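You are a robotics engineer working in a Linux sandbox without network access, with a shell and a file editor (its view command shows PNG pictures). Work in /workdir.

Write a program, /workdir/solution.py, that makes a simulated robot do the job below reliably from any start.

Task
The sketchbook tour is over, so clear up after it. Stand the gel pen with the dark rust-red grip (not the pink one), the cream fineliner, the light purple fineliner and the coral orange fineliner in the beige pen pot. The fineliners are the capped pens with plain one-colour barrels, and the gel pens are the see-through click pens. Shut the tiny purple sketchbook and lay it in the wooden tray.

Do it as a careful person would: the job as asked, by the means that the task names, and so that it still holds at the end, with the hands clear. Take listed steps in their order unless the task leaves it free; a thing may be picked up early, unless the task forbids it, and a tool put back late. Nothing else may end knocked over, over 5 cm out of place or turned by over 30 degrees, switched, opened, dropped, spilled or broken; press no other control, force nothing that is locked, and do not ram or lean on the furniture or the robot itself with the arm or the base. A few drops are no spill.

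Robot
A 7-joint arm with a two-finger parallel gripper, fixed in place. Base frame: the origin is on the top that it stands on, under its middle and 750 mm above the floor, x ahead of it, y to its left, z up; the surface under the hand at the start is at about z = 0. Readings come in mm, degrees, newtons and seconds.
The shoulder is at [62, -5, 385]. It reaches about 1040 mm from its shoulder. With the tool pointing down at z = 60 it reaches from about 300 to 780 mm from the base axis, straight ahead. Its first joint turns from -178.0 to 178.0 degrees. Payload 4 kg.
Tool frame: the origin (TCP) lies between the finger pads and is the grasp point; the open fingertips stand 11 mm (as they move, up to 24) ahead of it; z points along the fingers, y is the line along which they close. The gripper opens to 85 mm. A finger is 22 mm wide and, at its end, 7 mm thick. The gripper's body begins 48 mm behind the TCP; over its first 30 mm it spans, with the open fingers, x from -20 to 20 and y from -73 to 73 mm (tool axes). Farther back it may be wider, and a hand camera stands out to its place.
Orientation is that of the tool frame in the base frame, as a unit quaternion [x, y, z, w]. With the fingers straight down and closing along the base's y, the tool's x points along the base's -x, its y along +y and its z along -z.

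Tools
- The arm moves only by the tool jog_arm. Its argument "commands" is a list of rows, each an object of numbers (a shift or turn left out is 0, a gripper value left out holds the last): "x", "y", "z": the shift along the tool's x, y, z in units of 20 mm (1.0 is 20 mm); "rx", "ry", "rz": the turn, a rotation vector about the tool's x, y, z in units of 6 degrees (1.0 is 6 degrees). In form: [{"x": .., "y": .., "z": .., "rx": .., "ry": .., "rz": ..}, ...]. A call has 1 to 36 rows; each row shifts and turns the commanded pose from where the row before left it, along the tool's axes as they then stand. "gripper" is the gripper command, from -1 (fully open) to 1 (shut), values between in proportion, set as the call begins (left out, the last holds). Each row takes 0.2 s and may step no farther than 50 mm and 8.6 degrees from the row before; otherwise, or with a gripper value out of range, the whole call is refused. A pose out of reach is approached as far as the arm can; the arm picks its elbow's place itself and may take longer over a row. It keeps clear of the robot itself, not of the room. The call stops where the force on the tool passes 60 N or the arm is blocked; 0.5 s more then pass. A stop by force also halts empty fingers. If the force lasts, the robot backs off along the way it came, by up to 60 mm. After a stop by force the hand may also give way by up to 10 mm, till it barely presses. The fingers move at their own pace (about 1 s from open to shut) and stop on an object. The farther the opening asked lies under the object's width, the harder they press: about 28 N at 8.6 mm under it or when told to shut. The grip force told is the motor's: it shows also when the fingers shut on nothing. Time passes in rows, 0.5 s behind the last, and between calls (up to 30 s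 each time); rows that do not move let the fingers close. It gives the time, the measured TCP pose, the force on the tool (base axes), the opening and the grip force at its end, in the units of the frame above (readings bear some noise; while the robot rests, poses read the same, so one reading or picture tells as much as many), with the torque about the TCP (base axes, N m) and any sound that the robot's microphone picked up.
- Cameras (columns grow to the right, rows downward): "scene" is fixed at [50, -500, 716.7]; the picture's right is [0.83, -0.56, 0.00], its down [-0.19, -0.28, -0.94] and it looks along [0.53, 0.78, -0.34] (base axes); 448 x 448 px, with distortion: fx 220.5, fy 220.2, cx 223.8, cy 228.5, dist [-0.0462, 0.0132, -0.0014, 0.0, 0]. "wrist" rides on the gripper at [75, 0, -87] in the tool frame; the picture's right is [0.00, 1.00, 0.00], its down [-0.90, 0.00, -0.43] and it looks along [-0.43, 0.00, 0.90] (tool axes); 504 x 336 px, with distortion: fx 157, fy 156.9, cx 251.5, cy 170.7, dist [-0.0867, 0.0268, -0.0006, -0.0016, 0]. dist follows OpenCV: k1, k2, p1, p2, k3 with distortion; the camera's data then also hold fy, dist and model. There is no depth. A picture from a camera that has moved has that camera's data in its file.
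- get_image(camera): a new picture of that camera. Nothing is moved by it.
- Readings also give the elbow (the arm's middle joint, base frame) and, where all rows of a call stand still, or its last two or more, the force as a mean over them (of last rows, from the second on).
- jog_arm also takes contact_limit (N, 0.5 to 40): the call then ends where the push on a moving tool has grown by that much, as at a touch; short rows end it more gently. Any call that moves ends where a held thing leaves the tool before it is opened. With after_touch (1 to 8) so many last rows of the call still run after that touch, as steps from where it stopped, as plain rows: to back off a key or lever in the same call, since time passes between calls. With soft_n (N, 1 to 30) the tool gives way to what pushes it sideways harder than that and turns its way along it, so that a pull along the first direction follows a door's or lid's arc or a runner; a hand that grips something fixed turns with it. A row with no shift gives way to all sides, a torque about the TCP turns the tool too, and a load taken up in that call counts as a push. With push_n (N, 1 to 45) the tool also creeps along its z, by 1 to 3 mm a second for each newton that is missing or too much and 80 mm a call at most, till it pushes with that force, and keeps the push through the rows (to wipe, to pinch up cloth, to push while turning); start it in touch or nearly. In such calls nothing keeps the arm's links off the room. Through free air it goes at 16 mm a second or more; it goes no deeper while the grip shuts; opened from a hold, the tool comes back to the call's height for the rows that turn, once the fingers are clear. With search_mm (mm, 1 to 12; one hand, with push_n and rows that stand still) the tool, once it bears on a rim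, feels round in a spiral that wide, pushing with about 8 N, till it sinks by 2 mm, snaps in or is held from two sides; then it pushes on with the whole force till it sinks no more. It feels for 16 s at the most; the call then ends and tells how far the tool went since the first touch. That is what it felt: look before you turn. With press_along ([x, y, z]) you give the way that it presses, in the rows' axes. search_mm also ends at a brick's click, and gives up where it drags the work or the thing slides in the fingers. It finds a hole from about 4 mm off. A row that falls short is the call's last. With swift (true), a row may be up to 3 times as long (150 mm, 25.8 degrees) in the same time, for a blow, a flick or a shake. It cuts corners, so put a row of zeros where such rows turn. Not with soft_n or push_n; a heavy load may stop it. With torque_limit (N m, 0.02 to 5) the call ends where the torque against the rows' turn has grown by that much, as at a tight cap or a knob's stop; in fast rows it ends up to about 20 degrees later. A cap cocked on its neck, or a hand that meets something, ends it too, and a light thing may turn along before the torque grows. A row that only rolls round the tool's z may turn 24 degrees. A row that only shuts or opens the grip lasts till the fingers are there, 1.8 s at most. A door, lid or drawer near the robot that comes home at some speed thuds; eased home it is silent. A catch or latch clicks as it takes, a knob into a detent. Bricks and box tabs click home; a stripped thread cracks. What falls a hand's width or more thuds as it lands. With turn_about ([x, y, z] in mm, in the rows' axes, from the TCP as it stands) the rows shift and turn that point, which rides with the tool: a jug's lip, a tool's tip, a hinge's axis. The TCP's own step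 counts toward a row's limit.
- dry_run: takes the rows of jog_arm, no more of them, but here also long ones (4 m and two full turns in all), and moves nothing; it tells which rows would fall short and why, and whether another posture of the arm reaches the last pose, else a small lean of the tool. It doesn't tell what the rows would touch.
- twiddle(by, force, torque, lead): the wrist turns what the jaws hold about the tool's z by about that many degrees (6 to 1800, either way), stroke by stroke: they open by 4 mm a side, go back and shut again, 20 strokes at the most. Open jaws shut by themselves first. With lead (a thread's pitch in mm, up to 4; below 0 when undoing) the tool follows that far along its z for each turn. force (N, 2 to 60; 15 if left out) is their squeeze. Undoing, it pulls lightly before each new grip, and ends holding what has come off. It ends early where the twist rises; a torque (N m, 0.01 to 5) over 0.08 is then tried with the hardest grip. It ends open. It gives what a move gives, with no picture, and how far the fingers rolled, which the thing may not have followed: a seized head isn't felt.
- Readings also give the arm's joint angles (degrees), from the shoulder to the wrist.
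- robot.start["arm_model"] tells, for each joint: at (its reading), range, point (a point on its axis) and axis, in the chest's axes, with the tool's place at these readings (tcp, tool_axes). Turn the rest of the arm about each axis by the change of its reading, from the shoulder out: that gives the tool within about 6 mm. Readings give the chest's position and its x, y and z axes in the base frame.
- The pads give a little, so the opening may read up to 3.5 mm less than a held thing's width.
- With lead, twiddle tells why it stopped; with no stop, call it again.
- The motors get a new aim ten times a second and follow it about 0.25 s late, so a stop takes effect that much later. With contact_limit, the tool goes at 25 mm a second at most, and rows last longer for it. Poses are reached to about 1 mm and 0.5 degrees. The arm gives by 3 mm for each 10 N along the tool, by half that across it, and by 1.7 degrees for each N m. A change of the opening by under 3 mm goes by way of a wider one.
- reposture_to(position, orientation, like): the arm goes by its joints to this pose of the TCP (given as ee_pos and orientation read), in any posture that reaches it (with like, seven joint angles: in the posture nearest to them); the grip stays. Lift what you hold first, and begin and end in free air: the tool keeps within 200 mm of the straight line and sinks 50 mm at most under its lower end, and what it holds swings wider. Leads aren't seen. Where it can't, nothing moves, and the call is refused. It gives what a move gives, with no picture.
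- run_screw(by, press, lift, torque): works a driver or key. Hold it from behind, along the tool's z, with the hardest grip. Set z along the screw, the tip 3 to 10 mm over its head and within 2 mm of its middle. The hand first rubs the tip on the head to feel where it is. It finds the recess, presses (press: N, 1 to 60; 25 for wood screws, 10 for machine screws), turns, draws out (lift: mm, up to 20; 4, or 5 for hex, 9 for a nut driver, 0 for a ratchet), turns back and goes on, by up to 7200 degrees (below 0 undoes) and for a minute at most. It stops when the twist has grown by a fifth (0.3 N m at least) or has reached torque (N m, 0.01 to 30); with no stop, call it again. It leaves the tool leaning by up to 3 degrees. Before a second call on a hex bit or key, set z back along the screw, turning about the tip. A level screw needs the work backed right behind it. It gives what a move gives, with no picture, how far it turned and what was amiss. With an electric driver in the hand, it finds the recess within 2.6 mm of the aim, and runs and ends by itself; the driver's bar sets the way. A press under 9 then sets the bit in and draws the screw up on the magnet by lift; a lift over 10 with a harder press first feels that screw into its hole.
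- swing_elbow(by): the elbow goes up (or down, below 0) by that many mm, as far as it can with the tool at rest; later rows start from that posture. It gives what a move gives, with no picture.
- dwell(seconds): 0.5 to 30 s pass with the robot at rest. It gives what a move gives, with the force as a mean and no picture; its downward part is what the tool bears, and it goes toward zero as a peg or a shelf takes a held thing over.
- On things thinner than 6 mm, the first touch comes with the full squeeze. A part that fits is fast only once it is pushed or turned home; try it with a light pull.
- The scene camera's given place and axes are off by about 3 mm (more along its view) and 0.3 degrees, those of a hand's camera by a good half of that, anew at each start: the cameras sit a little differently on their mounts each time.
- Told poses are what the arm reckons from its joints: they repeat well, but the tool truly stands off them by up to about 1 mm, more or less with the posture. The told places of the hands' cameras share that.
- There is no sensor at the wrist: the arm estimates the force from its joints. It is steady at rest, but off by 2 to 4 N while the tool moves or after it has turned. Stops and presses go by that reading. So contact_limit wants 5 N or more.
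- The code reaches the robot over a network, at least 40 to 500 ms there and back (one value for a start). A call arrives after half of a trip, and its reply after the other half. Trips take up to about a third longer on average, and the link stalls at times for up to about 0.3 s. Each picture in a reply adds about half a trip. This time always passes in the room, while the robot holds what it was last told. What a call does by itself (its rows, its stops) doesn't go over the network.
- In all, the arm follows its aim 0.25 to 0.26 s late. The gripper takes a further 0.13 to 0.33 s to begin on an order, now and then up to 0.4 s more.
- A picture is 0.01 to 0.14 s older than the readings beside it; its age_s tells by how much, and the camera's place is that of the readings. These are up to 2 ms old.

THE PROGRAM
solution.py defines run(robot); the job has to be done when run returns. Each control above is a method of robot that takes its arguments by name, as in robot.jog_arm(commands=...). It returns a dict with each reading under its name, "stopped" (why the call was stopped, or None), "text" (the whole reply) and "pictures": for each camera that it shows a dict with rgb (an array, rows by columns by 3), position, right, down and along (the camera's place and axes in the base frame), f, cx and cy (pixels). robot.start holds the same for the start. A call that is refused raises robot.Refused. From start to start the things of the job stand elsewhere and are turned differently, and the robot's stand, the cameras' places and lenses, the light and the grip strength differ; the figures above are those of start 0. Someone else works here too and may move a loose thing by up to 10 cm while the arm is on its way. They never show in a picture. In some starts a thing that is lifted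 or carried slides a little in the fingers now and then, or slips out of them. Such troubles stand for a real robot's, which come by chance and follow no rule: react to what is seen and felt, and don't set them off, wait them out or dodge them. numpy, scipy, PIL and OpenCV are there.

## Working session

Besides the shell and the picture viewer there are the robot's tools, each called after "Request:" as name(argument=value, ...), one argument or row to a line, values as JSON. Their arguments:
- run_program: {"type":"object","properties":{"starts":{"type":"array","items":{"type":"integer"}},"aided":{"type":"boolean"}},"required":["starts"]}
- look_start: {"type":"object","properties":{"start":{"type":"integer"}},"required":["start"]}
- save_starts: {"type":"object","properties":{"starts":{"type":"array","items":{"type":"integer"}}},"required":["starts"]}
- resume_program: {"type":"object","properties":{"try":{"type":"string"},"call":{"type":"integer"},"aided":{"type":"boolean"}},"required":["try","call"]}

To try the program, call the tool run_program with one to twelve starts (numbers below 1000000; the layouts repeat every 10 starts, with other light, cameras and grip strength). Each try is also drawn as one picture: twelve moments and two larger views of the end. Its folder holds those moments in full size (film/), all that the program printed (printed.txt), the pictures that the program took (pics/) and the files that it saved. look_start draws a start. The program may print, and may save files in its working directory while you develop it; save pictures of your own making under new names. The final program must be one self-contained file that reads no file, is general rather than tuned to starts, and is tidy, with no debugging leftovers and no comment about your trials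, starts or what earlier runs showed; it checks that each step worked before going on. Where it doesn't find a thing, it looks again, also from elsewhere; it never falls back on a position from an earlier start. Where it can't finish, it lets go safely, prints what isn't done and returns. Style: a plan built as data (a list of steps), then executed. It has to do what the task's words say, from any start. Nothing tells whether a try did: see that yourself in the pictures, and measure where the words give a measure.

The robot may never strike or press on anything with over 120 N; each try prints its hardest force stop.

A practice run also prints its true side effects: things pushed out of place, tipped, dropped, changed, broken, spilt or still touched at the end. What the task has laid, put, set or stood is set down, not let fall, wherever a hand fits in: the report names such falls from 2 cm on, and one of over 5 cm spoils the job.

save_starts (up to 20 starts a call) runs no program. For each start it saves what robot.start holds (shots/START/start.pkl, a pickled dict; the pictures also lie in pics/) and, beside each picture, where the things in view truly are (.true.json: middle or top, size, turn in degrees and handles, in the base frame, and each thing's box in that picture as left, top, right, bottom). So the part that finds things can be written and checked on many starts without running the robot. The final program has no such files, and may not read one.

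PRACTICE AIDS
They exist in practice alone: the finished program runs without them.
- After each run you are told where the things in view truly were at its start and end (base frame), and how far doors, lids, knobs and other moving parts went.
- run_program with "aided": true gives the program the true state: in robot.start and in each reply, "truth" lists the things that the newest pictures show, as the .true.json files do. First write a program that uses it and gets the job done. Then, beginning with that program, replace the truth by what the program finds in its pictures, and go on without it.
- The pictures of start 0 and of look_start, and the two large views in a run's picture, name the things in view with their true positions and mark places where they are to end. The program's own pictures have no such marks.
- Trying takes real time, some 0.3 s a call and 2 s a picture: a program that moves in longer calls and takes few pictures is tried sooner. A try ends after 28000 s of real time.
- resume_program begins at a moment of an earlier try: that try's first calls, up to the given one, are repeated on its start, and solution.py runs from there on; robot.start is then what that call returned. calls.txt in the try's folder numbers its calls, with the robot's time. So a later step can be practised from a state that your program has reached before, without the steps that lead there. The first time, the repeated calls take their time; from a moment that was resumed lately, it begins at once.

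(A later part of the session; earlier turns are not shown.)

View /workdir/v/a.png

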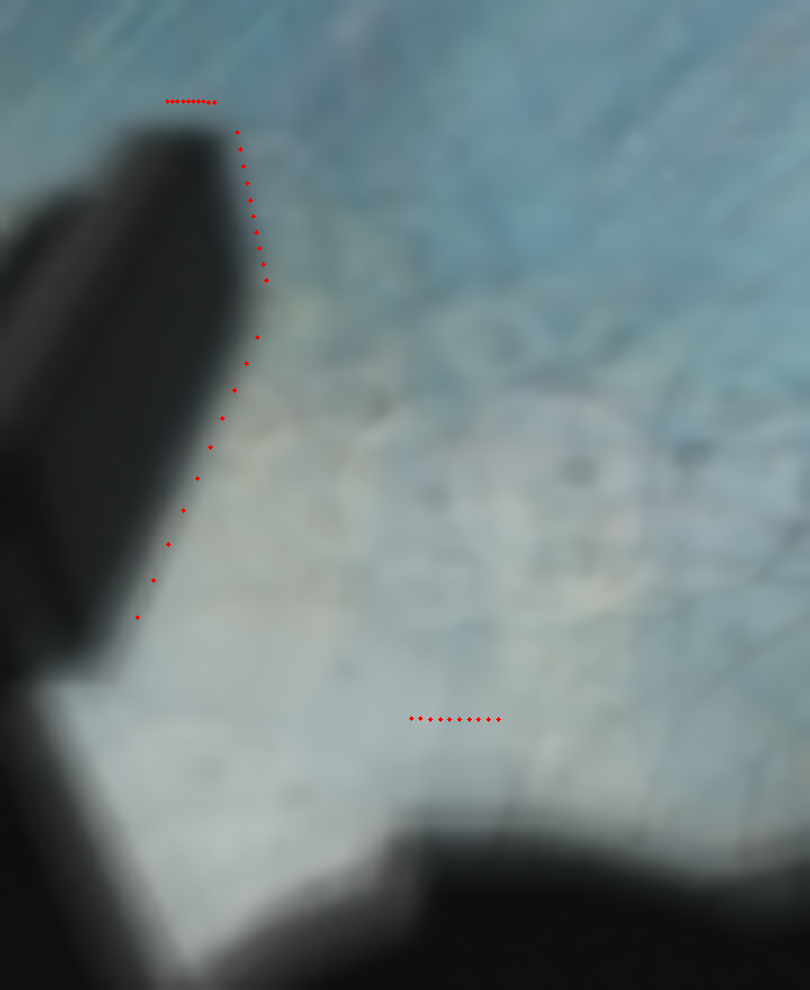

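```bash
cd /workdir && ls -la . src dev runs && cat src/a_head.py src/b_arm.py
```

```text
.:
total 56
drwxr-xr-x  9 agent agent  4096 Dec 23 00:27 .
drwxr-xr-x 22 root  root   4096 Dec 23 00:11 ..
drwxr-xr-x  2 agent agent  4096 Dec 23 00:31 dev
drwxr-xr-x  2 agent agent  4096 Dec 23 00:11 pics
drwxr-xr-x 14 agent agent  4096 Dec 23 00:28 runs
drwxr-xr-x 22 agent agent  4096 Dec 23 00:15 shots
-rw-r--r--  1 agent agent 16560 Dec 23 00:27 solution.py
drwxr-xr-x  2 agent agent  4096 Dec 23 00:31 src
drwxr-xr-x  3 agent agent  4096 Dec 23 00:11 start0
drwxr-xr-x  2 agent agent  4096 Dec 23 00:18 v

dev:
total 36
drwxr-xr-x 2 agent agent 4096 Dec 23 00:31 .
drwxr-xr-x 9 agent agent 4096 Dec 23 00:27 ..
-rw-r--r-- 1 agent agent 2117 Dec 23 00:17 base0.py
-rw-r--r-- 1 agent agent 1334 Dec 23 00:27 collect.py
-rw-r--r-- 1 agent agent 1998 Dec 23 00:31 data.py
-rw-r--r-- 1 agent agent 2846 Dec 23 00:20 exp1.py
-rw-r--r-- 1 agent agent 2123 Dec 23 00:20 kin0.py
-rw-r--r-- 1 agent agent  690 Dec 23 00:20 mont.py
-rw-r--r-- 1 agent agent 1761 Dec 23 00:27 spy.py

runs:
total 56
drwxr-xr-x 14 agent agent 4096 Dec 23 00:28 .
drwxr-xr-x  9 agent agent 4096 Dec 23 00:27 ..
drwxr-xr-x  4 agent agent 4096 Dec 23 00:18 002_start10
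drwxr-xr-x  4 agent agent 4096 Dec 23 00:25 003_start10
drwxr-xr-x  4 agent agent 4096 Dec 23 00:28 004_start0
drwxr-xr-x  4 agent agent 4096 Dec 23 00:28 004_start1
drwxr-xr-x  4 agent agent 4096 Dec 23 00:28 004_start2
drwxr-xr-x  4 agent agent 4096 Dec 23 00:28 004_start3
drwxr-xr-x  4 agent agent 4096 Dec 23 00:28 004_start4
drwxr-xr-x  4 agent agent 4096 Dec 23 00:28 004_start5
drwxr-xr-x  4 agent agent 4096 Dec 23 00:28 004_start6
drwxr-xr-x  4 agent agent 4096 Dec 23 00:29 004_start7
drwxr-xr-x  4 agent agent 4096 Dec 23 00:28 004_start8
drwxr-xr-x  4 agent agent 4096 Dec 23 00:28 004_start9

src:
total 48
drwxr-xr-x 2 agent agent  4096 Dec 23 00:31 .
drwxr-xr-x 9 agent agent  4096 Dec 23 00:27 ..
-rw-r--r-- 1 agent agent  1387 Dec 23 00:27 a_head.py
-rw-r--r-- 1 agent agent 12078 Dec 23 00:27 b_arm.py
-rw-r--r-- 1 agent agent  7649 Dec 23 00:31 c_view.py
-rw-r--r-- 1 agent agent 12368 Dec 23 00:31 d_find.py
"""Clears the desk: four pens go into the pen pot, the tiny sketchbook is shut and laid in the tray.

Lengths are in mm and angles in degrees, in the robot's base frame unless a name says otherwise.
"""
from collections import namedtuple
from itertools import product

import cv2
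import numpy as np
from scipy import ndimage
from scipy.optimize import least_squares, minimize
from scipy.spatial.transform import Rotation

UP = np.array([0.0, 0.0, 1.0])


class Setback(Exception):
    """An attempt did not work out; the step may be tried again."""


def heading(azimuth):
    """Level unit vector(s) of the given azimuth(s)."""
    angle = np.radians(azimuth)
    return np.stack([np.cos(angle), np.sin(angle), np.zeros_like(angle)], -1)


def azimuth_of(vector):
    return float(np.degrees(np.arctan2(vector[1], vector[0])))


def at_height(point, z):
    return np.array([point[0], point[1], z], float)


def apart(a, b):
    """Level distance of two points."""
    return float(np.hypot(a[0] - b[0], a[1] - b[1]))


def turn(axis, angle):
    return Rotation.from_euler(axis, angle, degrees=True).as_matrix()


def tool_axes(azimuth, pitch=0.0, roll=0.0):
    """Fingers down and the camera towards the azimuth; pitch swings the fingers to that side."""
    side = heading(azimuth)
    return np.column_stack([side, np.cross(-UP, side), -UP]) @ turn("y", pitch) @ turn("x", roll)


# ---------------------------------------------------------------- moving

Pose = namedtuple("Pose", "position axes")
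Option = namedtuple("Option", "cost poses detail")
Column = namedtuple("Column", "centre radius bottom top")

FULL_OPENING = 85.0
CLUTTER_HEIGHT = 45.0
STAND_BOX = np.array([[-100.0, -145.0, 0.0], [125.0, 220.0, 105.0]])
# The hand as balls in the tool frame: x, y, z, radius.
HAND_BALLS = np.array([[82, 0, -102, 24], [-45, 0, -100, 22], [60, 30, -150, 25], [60, -30, -150, 25],
                       [0, 0, -70, 32], [0, 45, -62, 24], [0, -45, -62, 24], [0, 0, -110, 42],
                       [0, 0, -170, 45], [0, 0, -240, 48]], float)


def fingertip_reach(opening):
    """How far the fingertips stand ahead of the TCP at this opening."""
    return float(np.interp(opening, [0, 17, 35, 50, 65, 75, 85], [24.2, 24.2, 23.3, 21.4, 18.2, 15.2, 11.2]))


class Kinematics:
    """The arm's model, to choose postures and paths before moving."""

    def __init__(self, start):
        model, chest = start["arm_model"], np.array(start["chest position"])
        self.zero = np.array(model["at"])
        self.limits = np.array(model["range"])
        self.points = np.array(model["point"]) + chest
        self.axes = np.array(model["axis"]) / np.linalg.norm(model["axis"], axis=1, keepdims=True)
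        self.tool = Pose(np.array(model["tcp"]) + chest,
                         Rotation.from_matrix(np.array(model["tool_axes"]).T).as_matrix())
        self.base = at_height(self.points[0], 0)

    def forward(self, joints):
        """The tool's pose, and a point and the axis of every joint."""
        total, shift, points, axes = np.eye(3), np.zeros(3), [], []
        turns = Rotation.from_rotvec(self.axes * (joints - self.zero)[:, None], degrees=True).as_matrix()
        for point, axis, own in zip(self.points, self.axes, turns):
            points.append(total @ point + shift)
            axes.append(total @ axis)
            shift = shift + total @ (point - own @ point)
            total = total @ own
        return Pose(total @ self.tool.position + shift, total @ self.tool.axes), np.array(points), np.array(axes)

    def solve(self, pose, seed, free=(0, 1, 3, 4, 5, 6)):
        """Joints near the seed that give the pose, or None. With three free joints, only the wrist is placed."""
        joints, free = np.array(seed, float), list(free)
        hand_length = np.linalg.norm(self.tool.position - self.points[5])
        for _ in range(40):
            now, points, axes = self.forward(joints)
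            if len(free) == 3:
                error = (pose.position - hand_length * pose.axes[:, 2] - points[5]) / 300
                slope = np.cross(axes, points[5] - points).T[:, free] / 300
            else:
                error = np.r_[(pose.position - now.position) / 300,
                              Rotation.from_matrix(pose.axes @ now.axes.T).as_rotvec()]
                slope = np.vstack([np.cross(axes, now.position - points).T / 300, axes.T])[:, free]
            if np.linalg.norm(error) < 2e-3:
                return joints
            step = np.linalg.solve(slope.T @ slope + 1e-3 * np.eye(len(free)), slope.T @ error)
            joints[free] += np.degrees(step * min(1.0, 0.4 / (np.abs(step).max() + 1e-9)))
        return None

    def postures(self, pose):
        """Postures with the elbow well up that give the pose."""
        bearing = azimuth_of(pose.position - 300 * pose.axes[:, 2] - self.base)
        for swivel in (0, -20, 20, -40, 40):
            arm = self.solve(pose, [bearing, 45, swivel, 85, 0, 0, 0], free=(0, 1, 3))
            if arm is None:
                return
            rest = self.forward(arm)[0].axes.T @ pose.axes
            a, b, c = Rotation.from_matrix(rest).as_euler("ZYZ", degrees=True)
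            for wrist in ([-a, -b, -c], [180 - a, b, 180 - c]):
                joints = self.solve(pose, np.r_[arm[:4], (np.array(wrist) + 180) % 360 - 180])
                if joints is not None:
                    yield joints

    def margin(self, joints):
        return min((joints - self.limits[:, 0]).min(), (self.limits[:, 1] - joints).min())


class Arm:
    """Moves the tool, clear of the tall things that it has been told of."""

    def __init__(self, robot):
        self.robot = robot
        self.state = robot.start
        self.model = Kinematics(robot.start)
        self.obstacles = {}
        self.load = np.zeros((0, 4))

    @property
    def pose(self):
        return Pose(np.array(self.state["ee_pos"], float), Rotation.from_quat(self.state["orientation"]).as_matrix())

    @property
    def joints(self):
        return np.array(self.state["joint angles"], float)

    @property
    def opening(self):
        return self.state["gripper_width"]

    def clearance(self, joints, opening, floor=None):
        """The least gap between hand, forearm and load and the obstacles."""
        pose, points, _ = self.model.forward(joints)
        half, tip = opening / 2, fingertip_reach(opening)
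        fingers = [[0, side * (half + out), tip - back, radius]
                   for side in (-1, 1) for out, back, radius in ((2, 10, 12), (10, 36, 16), (20, 60, 20))]
        hand = np.vstack([HAND_BALLS, fingers, self.load])
        centres = np.vstack([hand[:, :3] @ pose.axes.T + pose.position, np.linspace(points[5], points[3], 5)])
        radii = np.r_[hand[:, 3], np.full(5, 52.0)]
        gaps = [np.linalg.norm(centres - np.clip(centres, *STAND_BOX), axis=1)]
        for column in self.obstacles.values():
            beside = np.linalg.norm(centres[:, :2] - column.centre[:2], axis=1) - column.radius
            beyond = np.maximum(centres[:, 2] - column.top, column.bottom - centres[:, 2])
            gaps.append(np.hypot(np.maximum(beside, 0), np.maximum(beyond, 0))
                        + np.minimum(np.maximum(beside, beyond), 0))
        if floor is not None:
            gaps.append(centres[:, 2] - floor)
        return float((np.min(gaps, axis=0) - radii).min())

    def strain(self, joints, poses, opening):
        """What it costs to run through the poses from this posture; infinite where that cannot be done."""
        worst = 0.0
        for pose in poses:
            joints = self.model.solve(pose, joints)
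            if joints is None:
                return np.inf
            margin, gap = self.model.margin(joints), self.clearance(joints, opening)
            if margin < 5 or gap < 2:
                return np.inf
            worst = max(worst, 0.8 * abs(joints[2]) + 6 * max(0, 22 - margin)
                        + 4 * max(0, 18 - abs(joints[5])) + 4 * max(0, 25 - gap))
        return worst

    def choose(self, options, opening):
        """The best of the options that can be carried out, and the posture to begin it in."""
        least, best = np.inf, None
        for option in sorted(options, key=lambda option: option.cost):
            if option.cost >= least:
                break
            for joints in self.model.postures(option.poses[0]):
                cost = option.cost + 0.12 * np.abs(joints - self.joints).sum()
                if cost < least:
                    cost += self.strain(joints, option.poses, opening)
                if cost < least:
                    least, best = cost, (option, joints)
        if best is None:
            raise Setback("no clear posture reaches there")
        return best

    def jog(self, poses, step=30.0, **extras):
        """Runs straight through the poses, step mm a row; tells whether something stopped the move."""
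        rows, here = [], self.pose
        for there in poses:
            shift = there.position - here.position
            spin = Rotation.from_matrix(here.axes.T @ there.axes).as_rotvec(degrees=True)
            count = int(max(1, np.ceil(np.linalg.norm(shift) / step), np.ceil(np.linalg.norm(spin) / 6)))
            for index in range(count):
                axes = here.axes @ Rotation.from_rotvec(spin * index / count, degrees=True).as_matrix()
                row = np.r_[axes.T @ shift / 20, spin / 6] / count
                rows.append(dict(zip(("x", "y", "z", "rx", "ry", "rz"), row.tolist())))
            here = there
        for first in range(0, len(rows), 36):
            self.state = self.robot.jog_arm(commands=rows[first:first + 36], **extras)
            if self.state["stopped"]:
                return True
        return False

    def move(self, pose, step=30.0):
        if self.jog([pose], step):
            raise Setback(f"a move was stopped ({self.state['stopped']})")
        if np.linalg.norm(self.pose.position - pose.position) > 5:
            raise Setback("a move fell short")

    def shift(self, offset, step=30.0):
        self.move(Pose(self.pose.position + offset, self.pose.axes), step)

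    def feel(self, pose, force=6.0):
        """Creeps to the pose; tells whether it touched something on the way."""
        return self.jog([pose], 2.5, contact_limit=force)

    def grip(self, opening):
        command = float(np.clip(1 - 2 * opening / FULL_OPENING, -1, 1))
        self.state = self.robot.jog_arm(commands=[{}], gripper=command)

    def detour(self, joints, lift, pull):
        """The posture with the tool lifted and drawn in towards the base, or None."""
        pose = self.model.forward(joints)[0]
        inward = heading(azimuth_of(self.model.base - pose.position))
        found = self.model.solve(Pose(pose.position + lift * UP + pull * inward, pose.axes), joints, free=(0, 1, 3))
        return found if found is not None and self.model.margin(found) > 1 else None

    def route(self, goal):
        """Postures that lead to the goal, over the clutter and round the obstacles."""
        def gap(joints):
            return self.clearance(joints, self.opening, CLUTTER_HEIGHT)

        start = self.joints
        wanted = min(30.0, gap(start) - 3, gap(goal) - 3)
        routes = [[goal]]
        for lift, pull in ((40, 0), (0, 80), (80, 30), (130, 50), (60, 160), (190, 80), (150, 200), (60, -100)):
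            routes.append([self.detour((start + goal) / 2, lift, pull), goal])
            routes.append([self.detour(start, lift, pull), goal])
            routes.append([self.detour(goal, lift, pull), goal])
            routes.append([self.detour(start, lift, pull), self.detour(goal, lift, pull), goal])
        widest, best = -np.inf, None
        for stops in routes:
            if any(stop is None for stop in stops):
                continue
            least = min(gap(joints) for a, b in zip([start] + stops, stops)
                        for joints in np.linspace(a, b, 4 + int(np.abs(b - a).max() / 5)))
            if least >= wanted:
                return stops
            if least > widest:
                widest, best = least, stops
        if widest < min(wanted, 2.0):
            raise Setback("no clear way leads there")
        return best

    def travel(self, pose, goal):
        """Goes by the joints to the pose, ending in the goal posture."""
        stops = self.route(goal)
        for stop in stops[:-1]:
            self.reposture(self.model.forward(stop)[0], stop)
        self.reposture(pose, goal)

    def reposture(self, pose, joints, splits=3):
        """One move by the joints; a long or refused one is made in two halves."""
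        if np.abs(joints - self.joints)[:6].max() <= 70 or not splits:
            try:
                self.state = self.robot.reposture_to(
                    position=pose.position.tolist(), like=joints.tolist(),
                    orientation=Rotation.from_matrix(pose.axes).as_quat().tolist())
            except self.robot.Refused as refusal:
                if not splits:
                    raise Setback(f"a move was refused ({refusal})") from refusal
            else:
                if self.state["stopped"]:
                    raise Setback(f"a move was stopped ({self.state['stopped']})")
                return
        middle = (self.joints + joints) / 2
        self.reposture(self.model.forward(middle)[0], middle, splits - 1)
        self.reposture(pose, joints, splits - 1)
```

```bash
cd /workdir && cat src/c_view.py src/d_find.py
```

```text
# ---------------------------------------------------------------- pictures

# A colour is soft ranges (none, full, full, none) of hue and saturation in the plane of log(R/G) and
# log(B/G), and of log brightness over the desk's. The blue desk serves as the white balance.
Colour = namedtuple("Colour", "hue saturation brightness")
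DESK_TINT = np.array([-0.34, 0.10, 0.0], np.float32)
COLOURS = {
    "desk": Colour((143, 151, 178, 190), (0.10, 0.17, 0.62, 0.80), (-2.0, -1.6, 1.0, 1.5)),
    "cream": Colour((-140, -118, -72, -55), (0.05, 0.10, 0.42, 0.55), (-1.1, -0.7, 1.0, 1.5)),
    "lilac": Colour((85, 108, 141, 151), (0.10, 0.16, 0.48, 0.62), (-0.9, -0.5, 1.0, 1.5)),
    "coral": Colour((-32, -22, -2, 8), (0.12, 0.30, 0.82, 1.00), (-1.0, -0.6, 1.0, 1.5)),
    "rust": Colour((-38, -29, -8, 0), (0.20, 0.50, 1.80, 2.20), (-1.6, -1.2, 0.3, 0.6)),
    "red": Colour((-42, -30, 14, 30), (0.08, 0.30, 1.80, 2.20), (-1.6, -1.2, 1.0, 1.5)),
    "wood": Colour((-84, -74, -48, -38), (0.28, 0.42, 1.10, 1.40), (-1.8, -1.3, 1.0, 1.5)),
    "beige": Colour((-150, -110, -52, -30), (0.01, 0.04, 0.38, 0.50), (-1.3, -0.9, 1.0, 1.5)),
    "plum": Colour((15, 38, 92, 122), (0.08, 0.15, 0.55, 0.75), (-2.8, -2.4, -0.5, -0.2)),
    "white": Colour(None, (-1, 0, 0.11, 0.20), (-0.65, -0.35, 1.5, 2.0)),
    "dark": Colour(None, (-1, 0, 3.0, 4.0), (-9, -8, -0.5, 0.05)),
}
# The part of the wrist picture that the open hand hides: its left half, as (column, row).
HAND_OUTLINE = np.array([[252, 264], [208, 264], [196, 274], [188, 254], [201, 214], [199, 189], [176, 191],
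                         [132, 232], [100, 234], [0, 322], [0, 336], [252, 336]])


class View:
    """A picture with its camera."""

    def __init__(self, picture, correction=0.0, hand_in_view=False):
        self.rgb = picture["rgb"].astype(np.float32)
        self.eye = np.array(picture["position"], float) + correction
        self.axes = np.array([picture["right"], picture["down"], picture["along"]], float)
        self.focal = np.array([picture["f"], picture.get("fy", picture["f"])], float)
        self.middle = np.array([picture["cx"], picture["cy"]], float)
        self.lens = np.array(picture.get("dist", np.zeros(5)), float)
        self.seen = np.ones(self.rgb.shape[:2], np.float32)
        if hand_in_view:
            for outline in (HAND_OUTLINE, HAND_OUTLINE * [-1, 1] + [self.rgb.shape[1] - 1, 0]):
                cv2.fillPoly(self.seen, [outline.astype(np.int32)], 0)
        red, green, blue = np.moveaxis(np.log(cv2.GaussianBlur(self.rgb, (0, 0), 0.6) + 10), -1, 0)
        self.tone = np.dstack([red - green, blue - green, np.max([red, green, blue], axis=0)])
        bluish = np.all((self.tone > [-0.7, 0.0, 4.0]) & (self.tone < [-0.2, 0.3, 9.0]), axis=-1)
        self.tone -= np.median(self.tone[bluish], axis=0) - DESK_TINT if bluish.sum() > 500 else [0, 0, 5.0]
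        self.maps = {}

    def shows(self, name):
        """How much each pixel is of the named colour, from 0 to 1; "not ..." gives the opposite."""
        if name not in self.maps:
            colour = COLOURS[name.removeprefix("not ")]
            warm, cool, brightness = np.moveaxis(self.tone, -1, 0)
            share = (np.interp(np.hypot(warm, cool), colour.saturation, [0, 1, 1, 0])
                     * np.interp(brightness, colour.brightness, [0, 1, 1, 0]))
            if colour.hue:
                hue = (np.degrees(np.arctan2(cool, warm)) - colour.hue[0]) % 360 + colour.hue[0]
                share *= np.interp(hue, colour.hue, [0, 1, 1, 0])
            self.maps[name] = ((1 - share if name.startswith("not ") else share) * self.seen).astype(np.float32)
        return self.maps[name]

    def project(self, points):
        """Pixels (column, row) of points; those behind the camera fall far outside the picture."""
        local = (np.asarray(points, float) - self.eye) @ self.axes.T
        depth = np.maximum(local[..., 2], 1e-3)
        x, y = np.clip(local[..., 0] / depth, -5, 5), np.clip(local[..., 1] / depth, -5, 5)
        k1, k2, p1, p2, k3 = self.lens
        r2 = x * x + y * y
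        gain = 1 + r2 * (k1 + r2 * (k2 + r2 * k3))
        bent = np.stack([x * gain + 2 * p1 * x * y + p2 * (r2 + 2 * x * x),
                         y * gain + p1 * (r2 + 2 * y * y) + 2 * p2 * x * y], -1)
        return bent * self.focal + self.middle

    def sample(self, image, points):
        """An image's values where the points (an array of rows of points) appear; 0 outside it."""
        pixels = self.project(points).astype(np.float32)
        return cv2.remap(image, pixels[..., 0], pixels[..., 1], cv2.INTER_LINEAR)

    def ground(self, mask, z):
        """The points at height z, within the arm's surroundings, that the mask's pixels show."""
        pixels = np.argwhere(mask)[:, None, ::-1].astype(float)
        if not len(pixels):
            return np.zeros((0, 3))
        matrix = np.array([[self.focal[0], 0, self.middle[0]], [0, self.focal[1], self.middle[1]], [0, 0, 1]])
        rays = np.c_[cv2.undistortPoints(pixels, matrix, self.lens)[:, 0], np.ones(len(pixels))] @ self.axes
        rays = rays[rays[:, 2] < -0.05]
        points = self.eye + rays * ((z - self.eye[2]) / rays[:, 2:])
        return points[np.hypot(points[:, 0], points[:, 1]) < 1400]


def lattice(xs, ys, z):
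    return np.array([[x, y, z] for x in xs for y in ys], float)


def ring(radius, z, count=24):
    return radius * heading(np.arange(count) * 360 / count) + z * UP


def placed(points, places):
    """A thing's own points for each of its places (x, y, azimuth)."""
    places = np.atleast_2d(places)
    along, across = heading(places[:, 2])[:, None], heading(places[:, 2] + 90)[:, None]
    return (places * [1, 1, 0])[:, None] + points[:, :1] * along + points[:, 1:2] * across + points[:, 2:] * UP


def climb(score, start, steps, rounds=5):
    """Pattern search for the highest score; score takes rows of parameters."""
    moves = np.array(list(product(*[(0, -1, 1) if step else (0,) for step in steps]))) * steps
    best, top = np.array(start, float), 0.0
    for scale in 0.5 ** np.arange(rounds):
        for _ in range(12):
            scores = score(best + scale * moves)
            best, top = best + scale * moves[scores.argmax()], float(scores.max())
            if scores.argmax() == 0:
                break
    return best, top


def mount_error(shots):
    """Where the wrist camera truly sits, less where it is told to (tool axes), from the open hand's outline.

    shots: (picture, pose) pairs, taken with the fingers fully open.
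    """
    inside, outside = [], []
    for side in (-1, 1):
        for start, end, normal in (([8, 42.5, 11.2], [-8, 42.5, 11.2], [0, -0.8, 0]),
                                   ([-11, 42.5, 7], [-11, 42.5, -22], [0, -0.8, 0]),
                                   ([11, 44, 11.2], [11, 48, 11.2], [0.8, 0, 0.5]),
                                   ([15, 11, -47], [15, 15, -47], [0.3, 0, 0.4])):
            edge = np.linspace(start, end, 10)
            inside.append((edge - normal) * [1, side, 1])
            outside.append((edge + normal) * [1, side, 1])
    views = [(View(picture), pose) for picture, pose in shots]

    def contrast(errors):
        total = 0.0
        for view, pose in views:
            dark, light = (view.sample(view.rgb, (np.vstack(edge) - errors[:, None]) @ pose.axes.T + pose.position)
                           for edge in (inside, outside))
            total = total + (light - dark).mean(axis=(1, 2))
        return total

    starts = np.array(list(product((-2.0, 0.0, 2.0), repeat=3)))
    return climb(contrast, starts[contrast(starts).argmax()], [1, 1, 1])[0]


# ---------------------------------------------------------------- finding things

Sighting = namedtuple("Sighting", "score centre azimuth cover", defaults=[0.0])
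NOTHING = Sighting(0.0, np.zeros(3), 0.0)


def seeds(view, colour, z, spacing, allowed, most=400):
    """Places, some spacing apart, where the colour shows most."""
    points = view.ground(view.shows(colour) > 0.25, z)
    points = points[allowed(points)][:30000]
    if not len(points):
        return points
    points = points[np.argsort(-view.sample(cv2.blur(view.shows(colour), (3, 3)), points[None])[0])]
    first = np.unique(np.round(points[:, :2] / spacing), axis=0, return_index=True)[1]
    return points[np.sort(first)][:most]


class Pattern:
    """A thing that is known by patches of colour: pairs of a colour and points in the thing's own frame."""
    look_height = 200.0
    sure = 0.6

    def __init__(self, name, patches, spacing, azimuths):
        self.name, self.patches, self.spacing, self.azimuths = name, patches, spacing, azimuths

    def score(self, view, places):
        shares = [view.sample(view.shows(colour), placed(points, places)).mean(axis=1)
                  for colour, points in self.patches]
        return np.prod(np.array(shares) * 0.98 + 0.02, axis=0) ** (2 / len(shares))

    def find(self, view, allowed):
        colour, points = self.patches[0]
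        key = points.mean(axis=0)
        spots = seeds(view, colour, key[2], self.spacing, allowed)
        if not len(spots):
            return NOTHING
        places = np.array([np.c_[(spots - key[0] * heading(azimuth))[:, :2], np.full(len(spots), azimuth)]
                           for azimuth in self.azimuths])
        scores = np.array([self.score(view, row) for row in places]).ravel()
        steps = [self.spacing, self.spacing, 4 if len(self.azimuths) > 1 else 0]
        place, score = max((climb(lambda rows: self.score(view, rows), start, steps)
                            for start in places.reshape(-1, 3)[np.argsort(-scores)[:4]]), key=lambda fit: fit[1])
        return Sighting(score, at_height(place, key[2]), place[2])


class Pen(Pattern):
    """A pen that lies on the desk. Its marks are (colour, from, to, half width) along it, from its middle."""

    def __init__(self, name, length, radius, marks, trace):
        self.length, self.radius, self.marks, self.trace = length, radius, marks, trace
        patches = [(colour, lattice(np.linspace(first, last, 10), (-half, 0, half), radius))
                   for colour, first, last, half in marks]
        flanks = [lattice(np.linspace(first, last, 8), (-radius - 4, radius + 4), radius)
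                  for colour, first, last, _ in marks if colour == marks[0][0]]
        patches += [("not " + marks[0][0], np.vstack(flanks)[side::2]) for side in (0, 1)]
        super().__init__(name, patches, 5.0, np.arange(0, 360, 6.0))

    def find(self, view, allowed):
        found = super().find(view, allowed)
        return self.refine(view, found) if found.score > 0.3 else found

    def refine(self, view, found):
        """Centres the sighting on the pen's colour across it, and on its coloured ends along it."""
        first, last = min(mark[1] for mark in self.marks), max(mark[2] for mark in self.marks)
        along, across = np.arange(first - 14, last + 14.5), np.arange(-7.5, 7.6, 0.5)
        place = np.r_[found.centre[:2], found.azimuth]
        for _ in range(2):
            points = placed(lattice(along, across, self.radius), place).reshape(len(along), -1, 3)
            share = view.sample(view.shows(self.trace), points)
            width = share.sum(axis=1) * 0.5
            good = width > 4
            if good.sum() < 25:
                return found
            slope, offset = np.polyfit(along[good], (share @ across * 0.5)[good] / width[good], 1)
            slide = 0.0
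            if view.sample(view.seen, points)[[6, -7]].min() > 0.5 and not (good[0] or good[-1]):
                slide = (along[good][0] + along[good][-1] - first - last) / 2
            place = np.r_[placed(np.array([[slide, offset + slope * slide, 0]]), place)[0, 0, :2],
                          place[2] + np.degrees(np.arctan(slope))]
        return Sighting(found.score, at_height(place, self.radius), place[2])


def fineliner(name, colour, length):
    edges = np.linspace(2 - length / 2, length / 2 - 2, 4)
    return Pen(name, length, 4.8, [(colour, a, b, 2.0) for a, b in zip(edges, edges[1:])], colour)


def gel_pen(name, colour):
    """From the tip back: the rubber grip, the see-through barrel and the button."""
    return Pen(name, 132.0, 5.5, [(colour, 24, 56, 2.0), ("not red", -36, -12, 1.0), ("red", -63, -49, 1.0)], "red")


class Tray(Pattern):
    look_height = 290.0
    half = np.array([100.0, 55.0])
    floor = 8.0
    rim = 18.0

    def __init__(self):
        def border(x, y):
            return np.vstack([lattice(np.linspace(-x, x, 14), (-y, y), self.rim),
                              lattice((-x, x), np.linspace(-y, y, 10), self.rim)])

        inside = lattice(np.linspace(-80, 80, 9), np.linspace(-36, 36, 5), self.floor)
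        super().__init__("wooden tray",
                         [("wood", inside),
                          ("wood", np.vstack([border(*self.half - gap) for gap in (2, 6)])),
                          ("not wood", np.vstack([border(*self.half + gap) for gap in (3, 8, 16)]))],
                         12.0, np.arange(0, 180, 10.0))


class LampFoot(Pattern):
    def __init__(self):
        super().__init__("lamp", [("white", np.vstack([ring(25, 15), ring(50, 15)])), ("white", ring(68, 15)),
                                  ("desk", ring(92, 8, 30)[:17])], 25.0, np.arange(0, 360, 30.0))


class Pot:
    name = "pen pot"
    look_height = 290.0
    sure = 0.5
    radius = 39.0
    height = 88.0
    floor = 7.0

    def outline(self, view, places, gap):
        """Points on the rim's level that lie by the gap outside the pot's silhouette."""
        around = ring(1.0, 0.0, 36)
        shrink = 1 - self.height / view.eye[2]
        top = placed(self.height * UP[None], places)
        foot = view.eye + (placed(np.zeros((1, 3)), places) - view.eye) * shrink
        lower = ((foot - top) * around).sum(axis=-1, keepdims=True) > self.radius * (1 - shrink)
        return np.where(lower, foot + (self.radius * shrink + gap) * around, top + (self.radius + gap) * around)

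    def score(self, view, places):
        def share(colour, points):
            return view.sample(view.shows(colour), points).mean(axis=1)

        hollow = placed(np.vstack([ring(10, self.height, 6), ring(22, self.height, 12)]), places)
        return (share("beige", placed(ring(35.5, self.height), places)) * share("not desk", hollow) ** 2
                * np.minimum(1, 0.1 + 3 * share("dark", hollow))
                * share("not desk", self.outline(view, places, -4)) ** 2
                * share("desk", self.outline(view, places, 6))) ** 0.5

    def rim_fit(self, view, places):
        """High where the light rim stands out from the wall inside it, and the pot from the desk round it."""
        def tone(points):
            return view.sample(view.tone, points)

        inner, top, outer = (tone(placed(ring(radius, self.height, 72), places))[..., 2] for radius in (32.5, 37, 41.5))
        edge = (tone(self.outline(view, places, -1.5)) - tone(self.outline(view, places, 1.5)))[..., 0]
        return (np.clip(top - inner, -0.1, 0.3).mean(axis=1) + np.clip(top - outer, -0.1, 0.2).mean(axis=1)
                + np.clip(edge, 0, 0.4).mean(axis=1))

    def find(self, view, allowed):
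        places = seeds(view, "not desk", self.height, 7.0, allowed, most=9000) * [1, 1, 0]
        if not len(places):
            return NOTHING
        place, score = climb(lambda rows: self.score(view, rows), places[self.score(view, places).argmax()], [4, 4, 0])
        near = place + lattice(range(-5, 6), range(-5, 6), 0)
        place = climb(lambda rows: self.rim_fit(view, rows), near[self.rim_fit(view, near).argmax()], [0.5, 0.5, 0])[0]
        return Sighting(score, at_height(place, 0), 0.0)


class Book:
    """The sketchbook. Its own x runs from the spine to the fore-edge; cover is the angle that it is open by."""
    name = "tiny sketchbook"
    look_height = 180.0
    sure = 0.62
    half = np.array([19.0, 26.5])
    thickness = 10.0
    hinge = np.array([-16.0, 0.0, 5.0])
    patch = np.arange(-70.0, 70.0)

    def cover_point(self, angle, out, side=0.0, over=0.0):
        """A point of the cover, so far out from the hinge and so far over its outer face."""
        return self.hinge + turn("y", -angle) @ [out, side, self.thickness - self.hinge[2] + over]

    def draw(self, view, origin, fit):
        """The plum and the white that the book would show on the level patch round the origin."""
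        x, y = self.half
        corners = np.array([[-1, -1], [1, -1], [1, 1], [-1, 1]])
        back = np.c_[corners * self.half, np.full(4, 1.0)]
        page = np.c_[corners * [16.0, 24.5], np.full(4, self.thickness - 1)]
        cover = np.array([self.cover_point(fit[3], u * x - self.hinge[0], v * y) for u, v in corners])
        points = placed(np.vstack([back, page, cover]), fit[:3])[0] + (origin[2] - self.thickness) * UP
        points = view.eye + (points - view.eye) * ((origin[2] - view.eye[2]) / (points[:, 2:] - view.eye[2]))
        cells = np.round(((points - origin)[:, :2] - self.patch[0] + 1 / 3) * 3 * 16).astype(np.int32)
        drawing = np.zeros((3 * len(self.patch), 3 * len(self.patch), 2), np.uint8)
        for polygon, paint in ((cv2.convexHull(cells[:8]), (255, 0)), (cells[4:8], (0, 255)), (cells[8:], (255, 0))):
            cv2.fillConvexPoly(drawing, polygon, paint, shift=4)
        return cv2.resize(drawing, None, fx=1 / 3, fy=1 / 3, interpolation=cv2.INTER_AREA) / np.float32(255)

    def find(self, view, allowed, level=0.0):
        plum = cv2.morphologyEx((view.shows("plum") > 0.4).astype(np.uint8), cv2.MORPH_OPEN, np.ones((2, 2), np.uint8))
        labels, count = ndimage.label(plum, np.ones((3, 3)))
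        sizes = ndimage.sum(view.shows("plum"), labels, np.arange(1, count + 1))
        blobs = (view.ground(labels == index + 1, level + self.thickness) for index in np.argsort(-sizes)[:25])
        middles = [blob.mean(axis=0) for blob in blobs if len(blob) > 5 and allowed(blob).mean() > 0.5]
        return max((self.fit(view, middle) for middle in middles[:3]), key=lambda found: found.score, default=NOTHING)

    def fit(self, view, origin):
        cells = origin + np.dstack(np.meshgrid(self.patch, self.patch, [0.0]))
        shown = np.dstack([view.sample(view.shows(colour), cells) for colour in ("plum", "white")])
        shown[..., 1] *= ndimage.distance_transform_edt(shown[..., 0] < 0.3) < 22

        def overlap(fit):
            drawn = self.draw(view, origin, np.r_[fit[:3], np.clip(fit[3], 0, 180)])
            counted = shown * np.dstack([np.ones_like(drawn[..., 0]), cv2.dilate(drawn.sum(axis=2), np.ones((15, 15)))])
            return np.minimum(drawn, counted).sum() / (np.maximum(drawn, counted).sum() + 1)

        starts = []
        for azimuth, cover in product(range(0, 360, 20), (0, 60, 115, 170)):
            weights = self.draw(view, origin, np.r_[origin[:2], azimuth, cover])[..., :1] + 1e-9
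            drift = (cells * weights).sum(axis=(0, 1)) / weights.sum() - origin
            starts.append(np.r_[(origin - drift)[:2], azimuth, cover])
        starts.sort(key=overlap, reverse=True)
        chosen = starts[:3] + [next(start for start in starts[3:] if start[3] == cover) for cover in (0, 115)]
        best = min((minimize(lambda fit: -overlap(fit), start, method="Nelder-Mead",
                             options={"initial_simplex": start + np.vstack([np.zeros(4), np.diag([5, 5, 10, 20])]),
                                      "xatol": 0.2, "fatol": 1e-3}) for start in chosen), key=lambda result: result.fun)
        return Sighting(-best.fun, at_height(best.x, origin[2] - self.thickness), best.x[2],
                        float(np.clip(best.x[3], 0, 180)))


GEL_PEN = gel_pen("rust-red gel pen", "rust")
CREAM_PEN = fineliner("cream fineliner", "cream", 142.0)
PURPLE_PEN = fineliner("light purple fineliner", "lilac", 142.0)
CORAL_PEN = fineliner("coral fineliner", "coral", 145.0)
POT, TRAY, BOOK, LAMP = Pot(), Tray(), Book(), LampFoot()
```

```bash
cd /workdir && cat dev/data.py dev/spy.py dev/collect.py dev/exp1.py dev/mont.py
```

```text
import pickle,glob,json,sys,time
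for _f in sorted(glob.glob('/workdir/src/*.py')): exec(compile(open(_f).read(),_f,'exec'))
np.set_printoptions(precision=2,suppress=True,linewidth=200)
def W(s):
    if s%10==0: return (lambda x,y,z=0:np.array([x,y,z],float)),0
    if s%10==5: return (lambda x,y,z=0:np.array([x-100,y,z],float)),0
    return (lambda x,y,z=0:turn('z',-135)@np.array([x-1200.5,y-.3,z])),-135
POTS={0:(409,75),1:(584,598),2:(520,629),3:(507,578),4:(475,511),5:(402,5),6:(530,387),7:(563,550),8:(679,716),9:(330,414)}
TRAYS={0:(897,31,-15),1:(295,268,-97),2:(373,355,66),3:(318,349,-53),4:(251,254,99),5:(823,-76,-29),6:(299,405,-115),7:(216,287,-73),8:(357,315,-136),9:(160,288,-165)}
TP={'rust':((730,280),308,132),'cream':((487,272),237,142),'purple':((515,268),226,142),'coral':((497,234),45,145)}
def shots(run): return pickle.load(open(f'/workdir/runs/{run}/shots.pkl','rb'))
def ortho(v,s,c,size,res=1,z=5,img=None):
    f,a=W(s); X,Y=np.meshgrid(np.arange(-size[0]/2,size[0]/2,res),np.arange(size[1]/2,-size[1]/2,-res))
    P=f(*c,z)+X[...,None]*heading(a)+Y[...,None]*heading(a+90)
    return v.sample(v.rgb if img is None else img,P)
def sheet(ims,cols,name='/workdir/v/a.png'):
    ims=[np.clip(i,0,255).astype(np.uint8) for i in ims]
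    ims=[np.dstack([i]*3) if i.ndim==2 else i for i in ims]
    while len(ims)%cols: ims.append(ims[0]*0)
    cv2.imwrite(name,np.vstack([np.hstack(ims[i:i+cols]) for i in range(0,len(ims),cols)])[...,::-1])
def deskfn(s):
    f,a=W(s); o=f(0,0)
    def al(P):
        x=(P-o)@heading(a); y=(P-o)@heading(a+90); return (x>-150)&(x<1400)&(y>-140)&(y<660)
    return al
PENS={'rust':GEL_PEN,'cream':CREAM_PEN,'purple':PURPLE_PEN,'coral':CORAL_PEN}
def penerr(s,k,r):
    f,a=W(s); c,az,L=TP[k]; d=r.centre-f(*c); m=360 if k=='rust' else 180
    return np.array([r.score,d@heading(az+a),d@heading(az+a+90),(r.azimuth-az-a+m/2)%m-m/2])
def mk(sh,e=np.zeros(3)): return View(sh['pic'],sh['R']@e if sh['cam']=='wrist' else 0,sh['cam']=='wrist')
import pickle as _pk
np.set_printoptions(precision=1,suppress=True,linewidth=200)
class Spy:
    """dev only: logs calls and keeps pictures"""
    def __init__(s,robot):
        s.r=robot; s.start=robot.start; s.Refused=robot.Refused; s.last=robot.start; s.shots=[]; s.log=open('log.txt','w')
        for cam,pic in robot.start['pictures'].items(): s.keep(cam,robot.start)
    def keep(s,cam,r):
        s.shots.append({'pic':r['pictures'][cam],'truth':r.get('truth'),'p':np.array(s.last['ee_pos']),'R':Rotation.from_quat(s.last['orientation']).as_matrix(),'w':s.last['gripper_width'],'cam':cam})
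    def say(s,*a): print(*a,file=s.log,flush=True)
    def __getattr__(s,name):
        f=getattr(s.r,name)
        def call(**kw):
            try: r=f(**kw)
            except s.Refused as e:
                s.say(name,'REFUSED',e); raise
            if name=='get_image':
                s.keep(kw['camera'],r); s.say('  shot',len(s.shots)-1,kw['camera'])
            elif 'ee_pos' in r:
                s.last=r
                extra={k:v for k,v in r.items() if k not in ('stopped','text','time_s','ee_pos','orientation','wrist_force','moment','gripper_width','gripper_force','joint angles','elbow',"joints allow a turn about the tool's z of",'chest position','chest axes','truth','pictures')}
                s.say(' ',name[:3],{k:round(v,2) for k,v in kw.items() if k in('gripper','contact_limit')} or '',r['time_s'],r['ee_pos'],'F',r['wrist_force'],'w',r['gripper_width'],'q',np.round(r['joint angles']).astype(int),(r['stopped'] or '')[:90],extra or '')
            return r
        return call
    def save(s): _pk.dump(s.shots,open('shots.pkl','wb'))
_run=run
def run(robot):
    global SPY
    SPY=Spy(robot)
    try: _run(SPY)
    finally: SPY.save()
CAM=np.array([75,0,-87.])
def run(robot):
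    arm=Arm(robot); T={t['name']:t for t in robot.start['truth']}
    pot=np.array(T['pen pot']['centre']); tray=np.array(T['wooden display tray']['centre'])
    if tray[0]>880: f=lambda x,y:np.array([x,y,0.])
    elif tray[0]>800: f=lambda x,y:np.array([x-100,y,0.])
    else: f=lambda x,y:turn('z',-135)@np.array([x-1200,y,0.])
    arm.obstacles={'pot':Column(pot,39,0,88),'shade':Column(f(485,598),190,390,520)}
    def look(p,H,pitches=(0,15,30,45)):
        b=azimuth_of(p-arm.model.base); o=[]
        for pitch,yaw in product(pitches,(0,-45,45,-90,90)):
            R=tool_axes(b+yaw,pitch); c=at_height(p,H)-heading(b+yaw)*H*np.tan(np.radians(max(pitch-15,0)-3))
            o.append(Option(pitch*2+abs(yaw)*.2,[Pose(c-R@CAM,R)],None))
        op,q=arm.choose(o,85); arm.travel(op.poses[0],q); robot.get_image(camera='wrist')
    look(f(600,220),330,(20,30))
    look(f(510,260),200); look(f(700,255),200); look(f(590,205),170); look(pot,270); look(tray,260)
    b=azimuth_of(pot-arm.model.base); o=[]
    for az in range(0,360,15):
        R=tool_axes(az+180,-65); o.append(Option(0,[Pose(at_height(pot,220)-170*heading(az)-R@CAM,R),Pose(at_height(pot,130)+10*heading(az),R)],None))
    op,q=arm.choose(o,10); arm.travel(op.poses[0],q); arm.grip(10); robot.get_image(camera='wrist')
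np.set_printoptions(precision=1,suppress=True)
def unit(az): return np.array([np.cos(np.radians(az)),np.sin(np.radians(az)),0])
UP=np.array([0,0,1.])
class A2(Arm):
    def __init__(s,robot):
        super().__init__(robot); s.k=Kin(robot.start)
    @property
    def q(s): return np.array(s.last['joint angles'])
    def cost(s,q): return abs(q[2])*1.0+max(0,25-s.k.margin(q))*6+max(0,20-abs(q[5]))*5+0.15*np.abs(q-s.q).sum()
    def best(s,p,R):
        c=s.k.postures(np.array(p,float),R)
        return min(c,key=s.cost) if c else None
    def repose(s,p,R,q=None):
        p=np.array(p,float)
        q=s.best(p,R) if q is None else q
        q0=s.q; n=int(np.ceil(np.abs(q-q0).max()/60)); z0=s.p[2]
        for i in range(1,n+1):
            qi=q0+(q-q0)*i/n
            pi,Ri=(p,R) if i==n else s.k.fk(qi)[:2]
            pi[2]=max(pi[2],z0+(p[2]-z0)*i/n)
            s.last=s.r.reposture_to(position=pi.tolist(),orientation=Rot.from_matrix(Ri).as_quat().tolist(),like=qi.tolist())
            s.show('repose '+str(qi),pi,Ri)
            if s.last['stopped']: print(s.last['text']); break
def run(robot):
    a=A2(robot)
    pot=np.array([409,75,0.])
    pens=[((730,280),308,132,0),((487,272),237,142,12),((515,268),226,142,-12),((497,234),45,145,0)]
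    al=25; AZ=None
    for c,az,L,lane in pens:
        d=unit(az); g=np.array([*c,0.])-d*(L/2-17); R=frame(az)
        a.repose(g+UP*110,R)
        a.go(g+UP*50,R,grip=17); a.go(g+UP*42,R); a.shot()
        a.go(g+UP*20,R,step=2,contact_limit=6)
        a.go(g+UP*25,R)
        a.grip(0); a.shot()
        a.go(g+UP*110,R,step=20); a.shot()
        def pose(z,h,back=0):
            Ri=frame(z+180,-(90-al)); f=unit(z)
            tip=pot-(20+back)*f+lane*unit(z+90)+UP*h
            return tip-Ri@np.array([L-17,0,20]),Ri
        if AZ is None:
            o=[(a.cost(q),z) for z in range(-180,180,15) if (q:=a.best(*pose(z,110))) is not None and a.best(*pose(z,5)) is not None]
            print(o); AZ=min(o)[1]
        a.repose(*pose(AZ,170,40)); a.shot()
        a.go(*pose(AZ,110)); a.shot()
        a.go(*pose(AZ,40),step=15)
        a.go(*pose(AZ,10),step=3,contact_limit=6); a.shot(); a.shot('scene')
        a.grip(24); a.shot()
        a.go(a.p-40*a.R[:,2]+UP*20,step=15); a.go(a.p+UP*100,grip=85); a.shot()
    a.repose(pot+[-40,0,180],frame(0)); a.shot()
    # book
    piv=np.array([602,205,5.]); R=frame(90)
    a.repose(piv+[35,0,100],R); a.grip(0)
    a.go(piv+[30,0,24+18],R); a.shot()
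    for x,z in [(10,20),(0,20),(-10,18),(-20,14),(-22,9)]:
        a.go(piv+[x,0,24+z],R,step=3,contact_limit=6); r=a.shot()
        print([t for t in r['truth'] if 'sketch' in t['name']])
    a.go(a.p+UP*50,grip=70); r=a.shot()
    print([t for t in r['truth'] if 'sketch' in t['name']])
    a.repose([560,205,60],frame(0)); a.shot()
    a.repose([450,150,250],frame(0)); a.shot()
import pickle,cv2,numpy as np,sys
S=pickle.load(open(sys.argv[1]+'/shots.pkl','rb'))
idx=eval(sys.argv[2]); cols=int(sys.argv[3]) if len(sys.argv)>3 else 3; sc=float(sys.argv[4]) if len(sys.argv)>4 else 1
ims=[]
for i in idx:
    if i>=len(S): break
    im=S[i]['pic']['rgb']
    if im.shape[0]!=336: im=np.pad(cv2.resize(im,(336,336)),((0,0),(0,168),(0,0)))
    im=cv2.resize(im,None,fx=sc,fy=sc,interpolation=cv2.INTER_CUBIC); cv2.putText(im,str(i),(5,20),0,.7,(255,255,0),2); ims.append(im)
while len(ims)%cols: ims.append(ims[0]*0)
cv2.imwrite(sys.argv[5] if len(sys.argv)>5 else 'v/a.png',np.vstack([np.hstack(ims[i:i+cols]) for i in range(0,len(ims),cols)])[...,::-1]); print(len(S))
```

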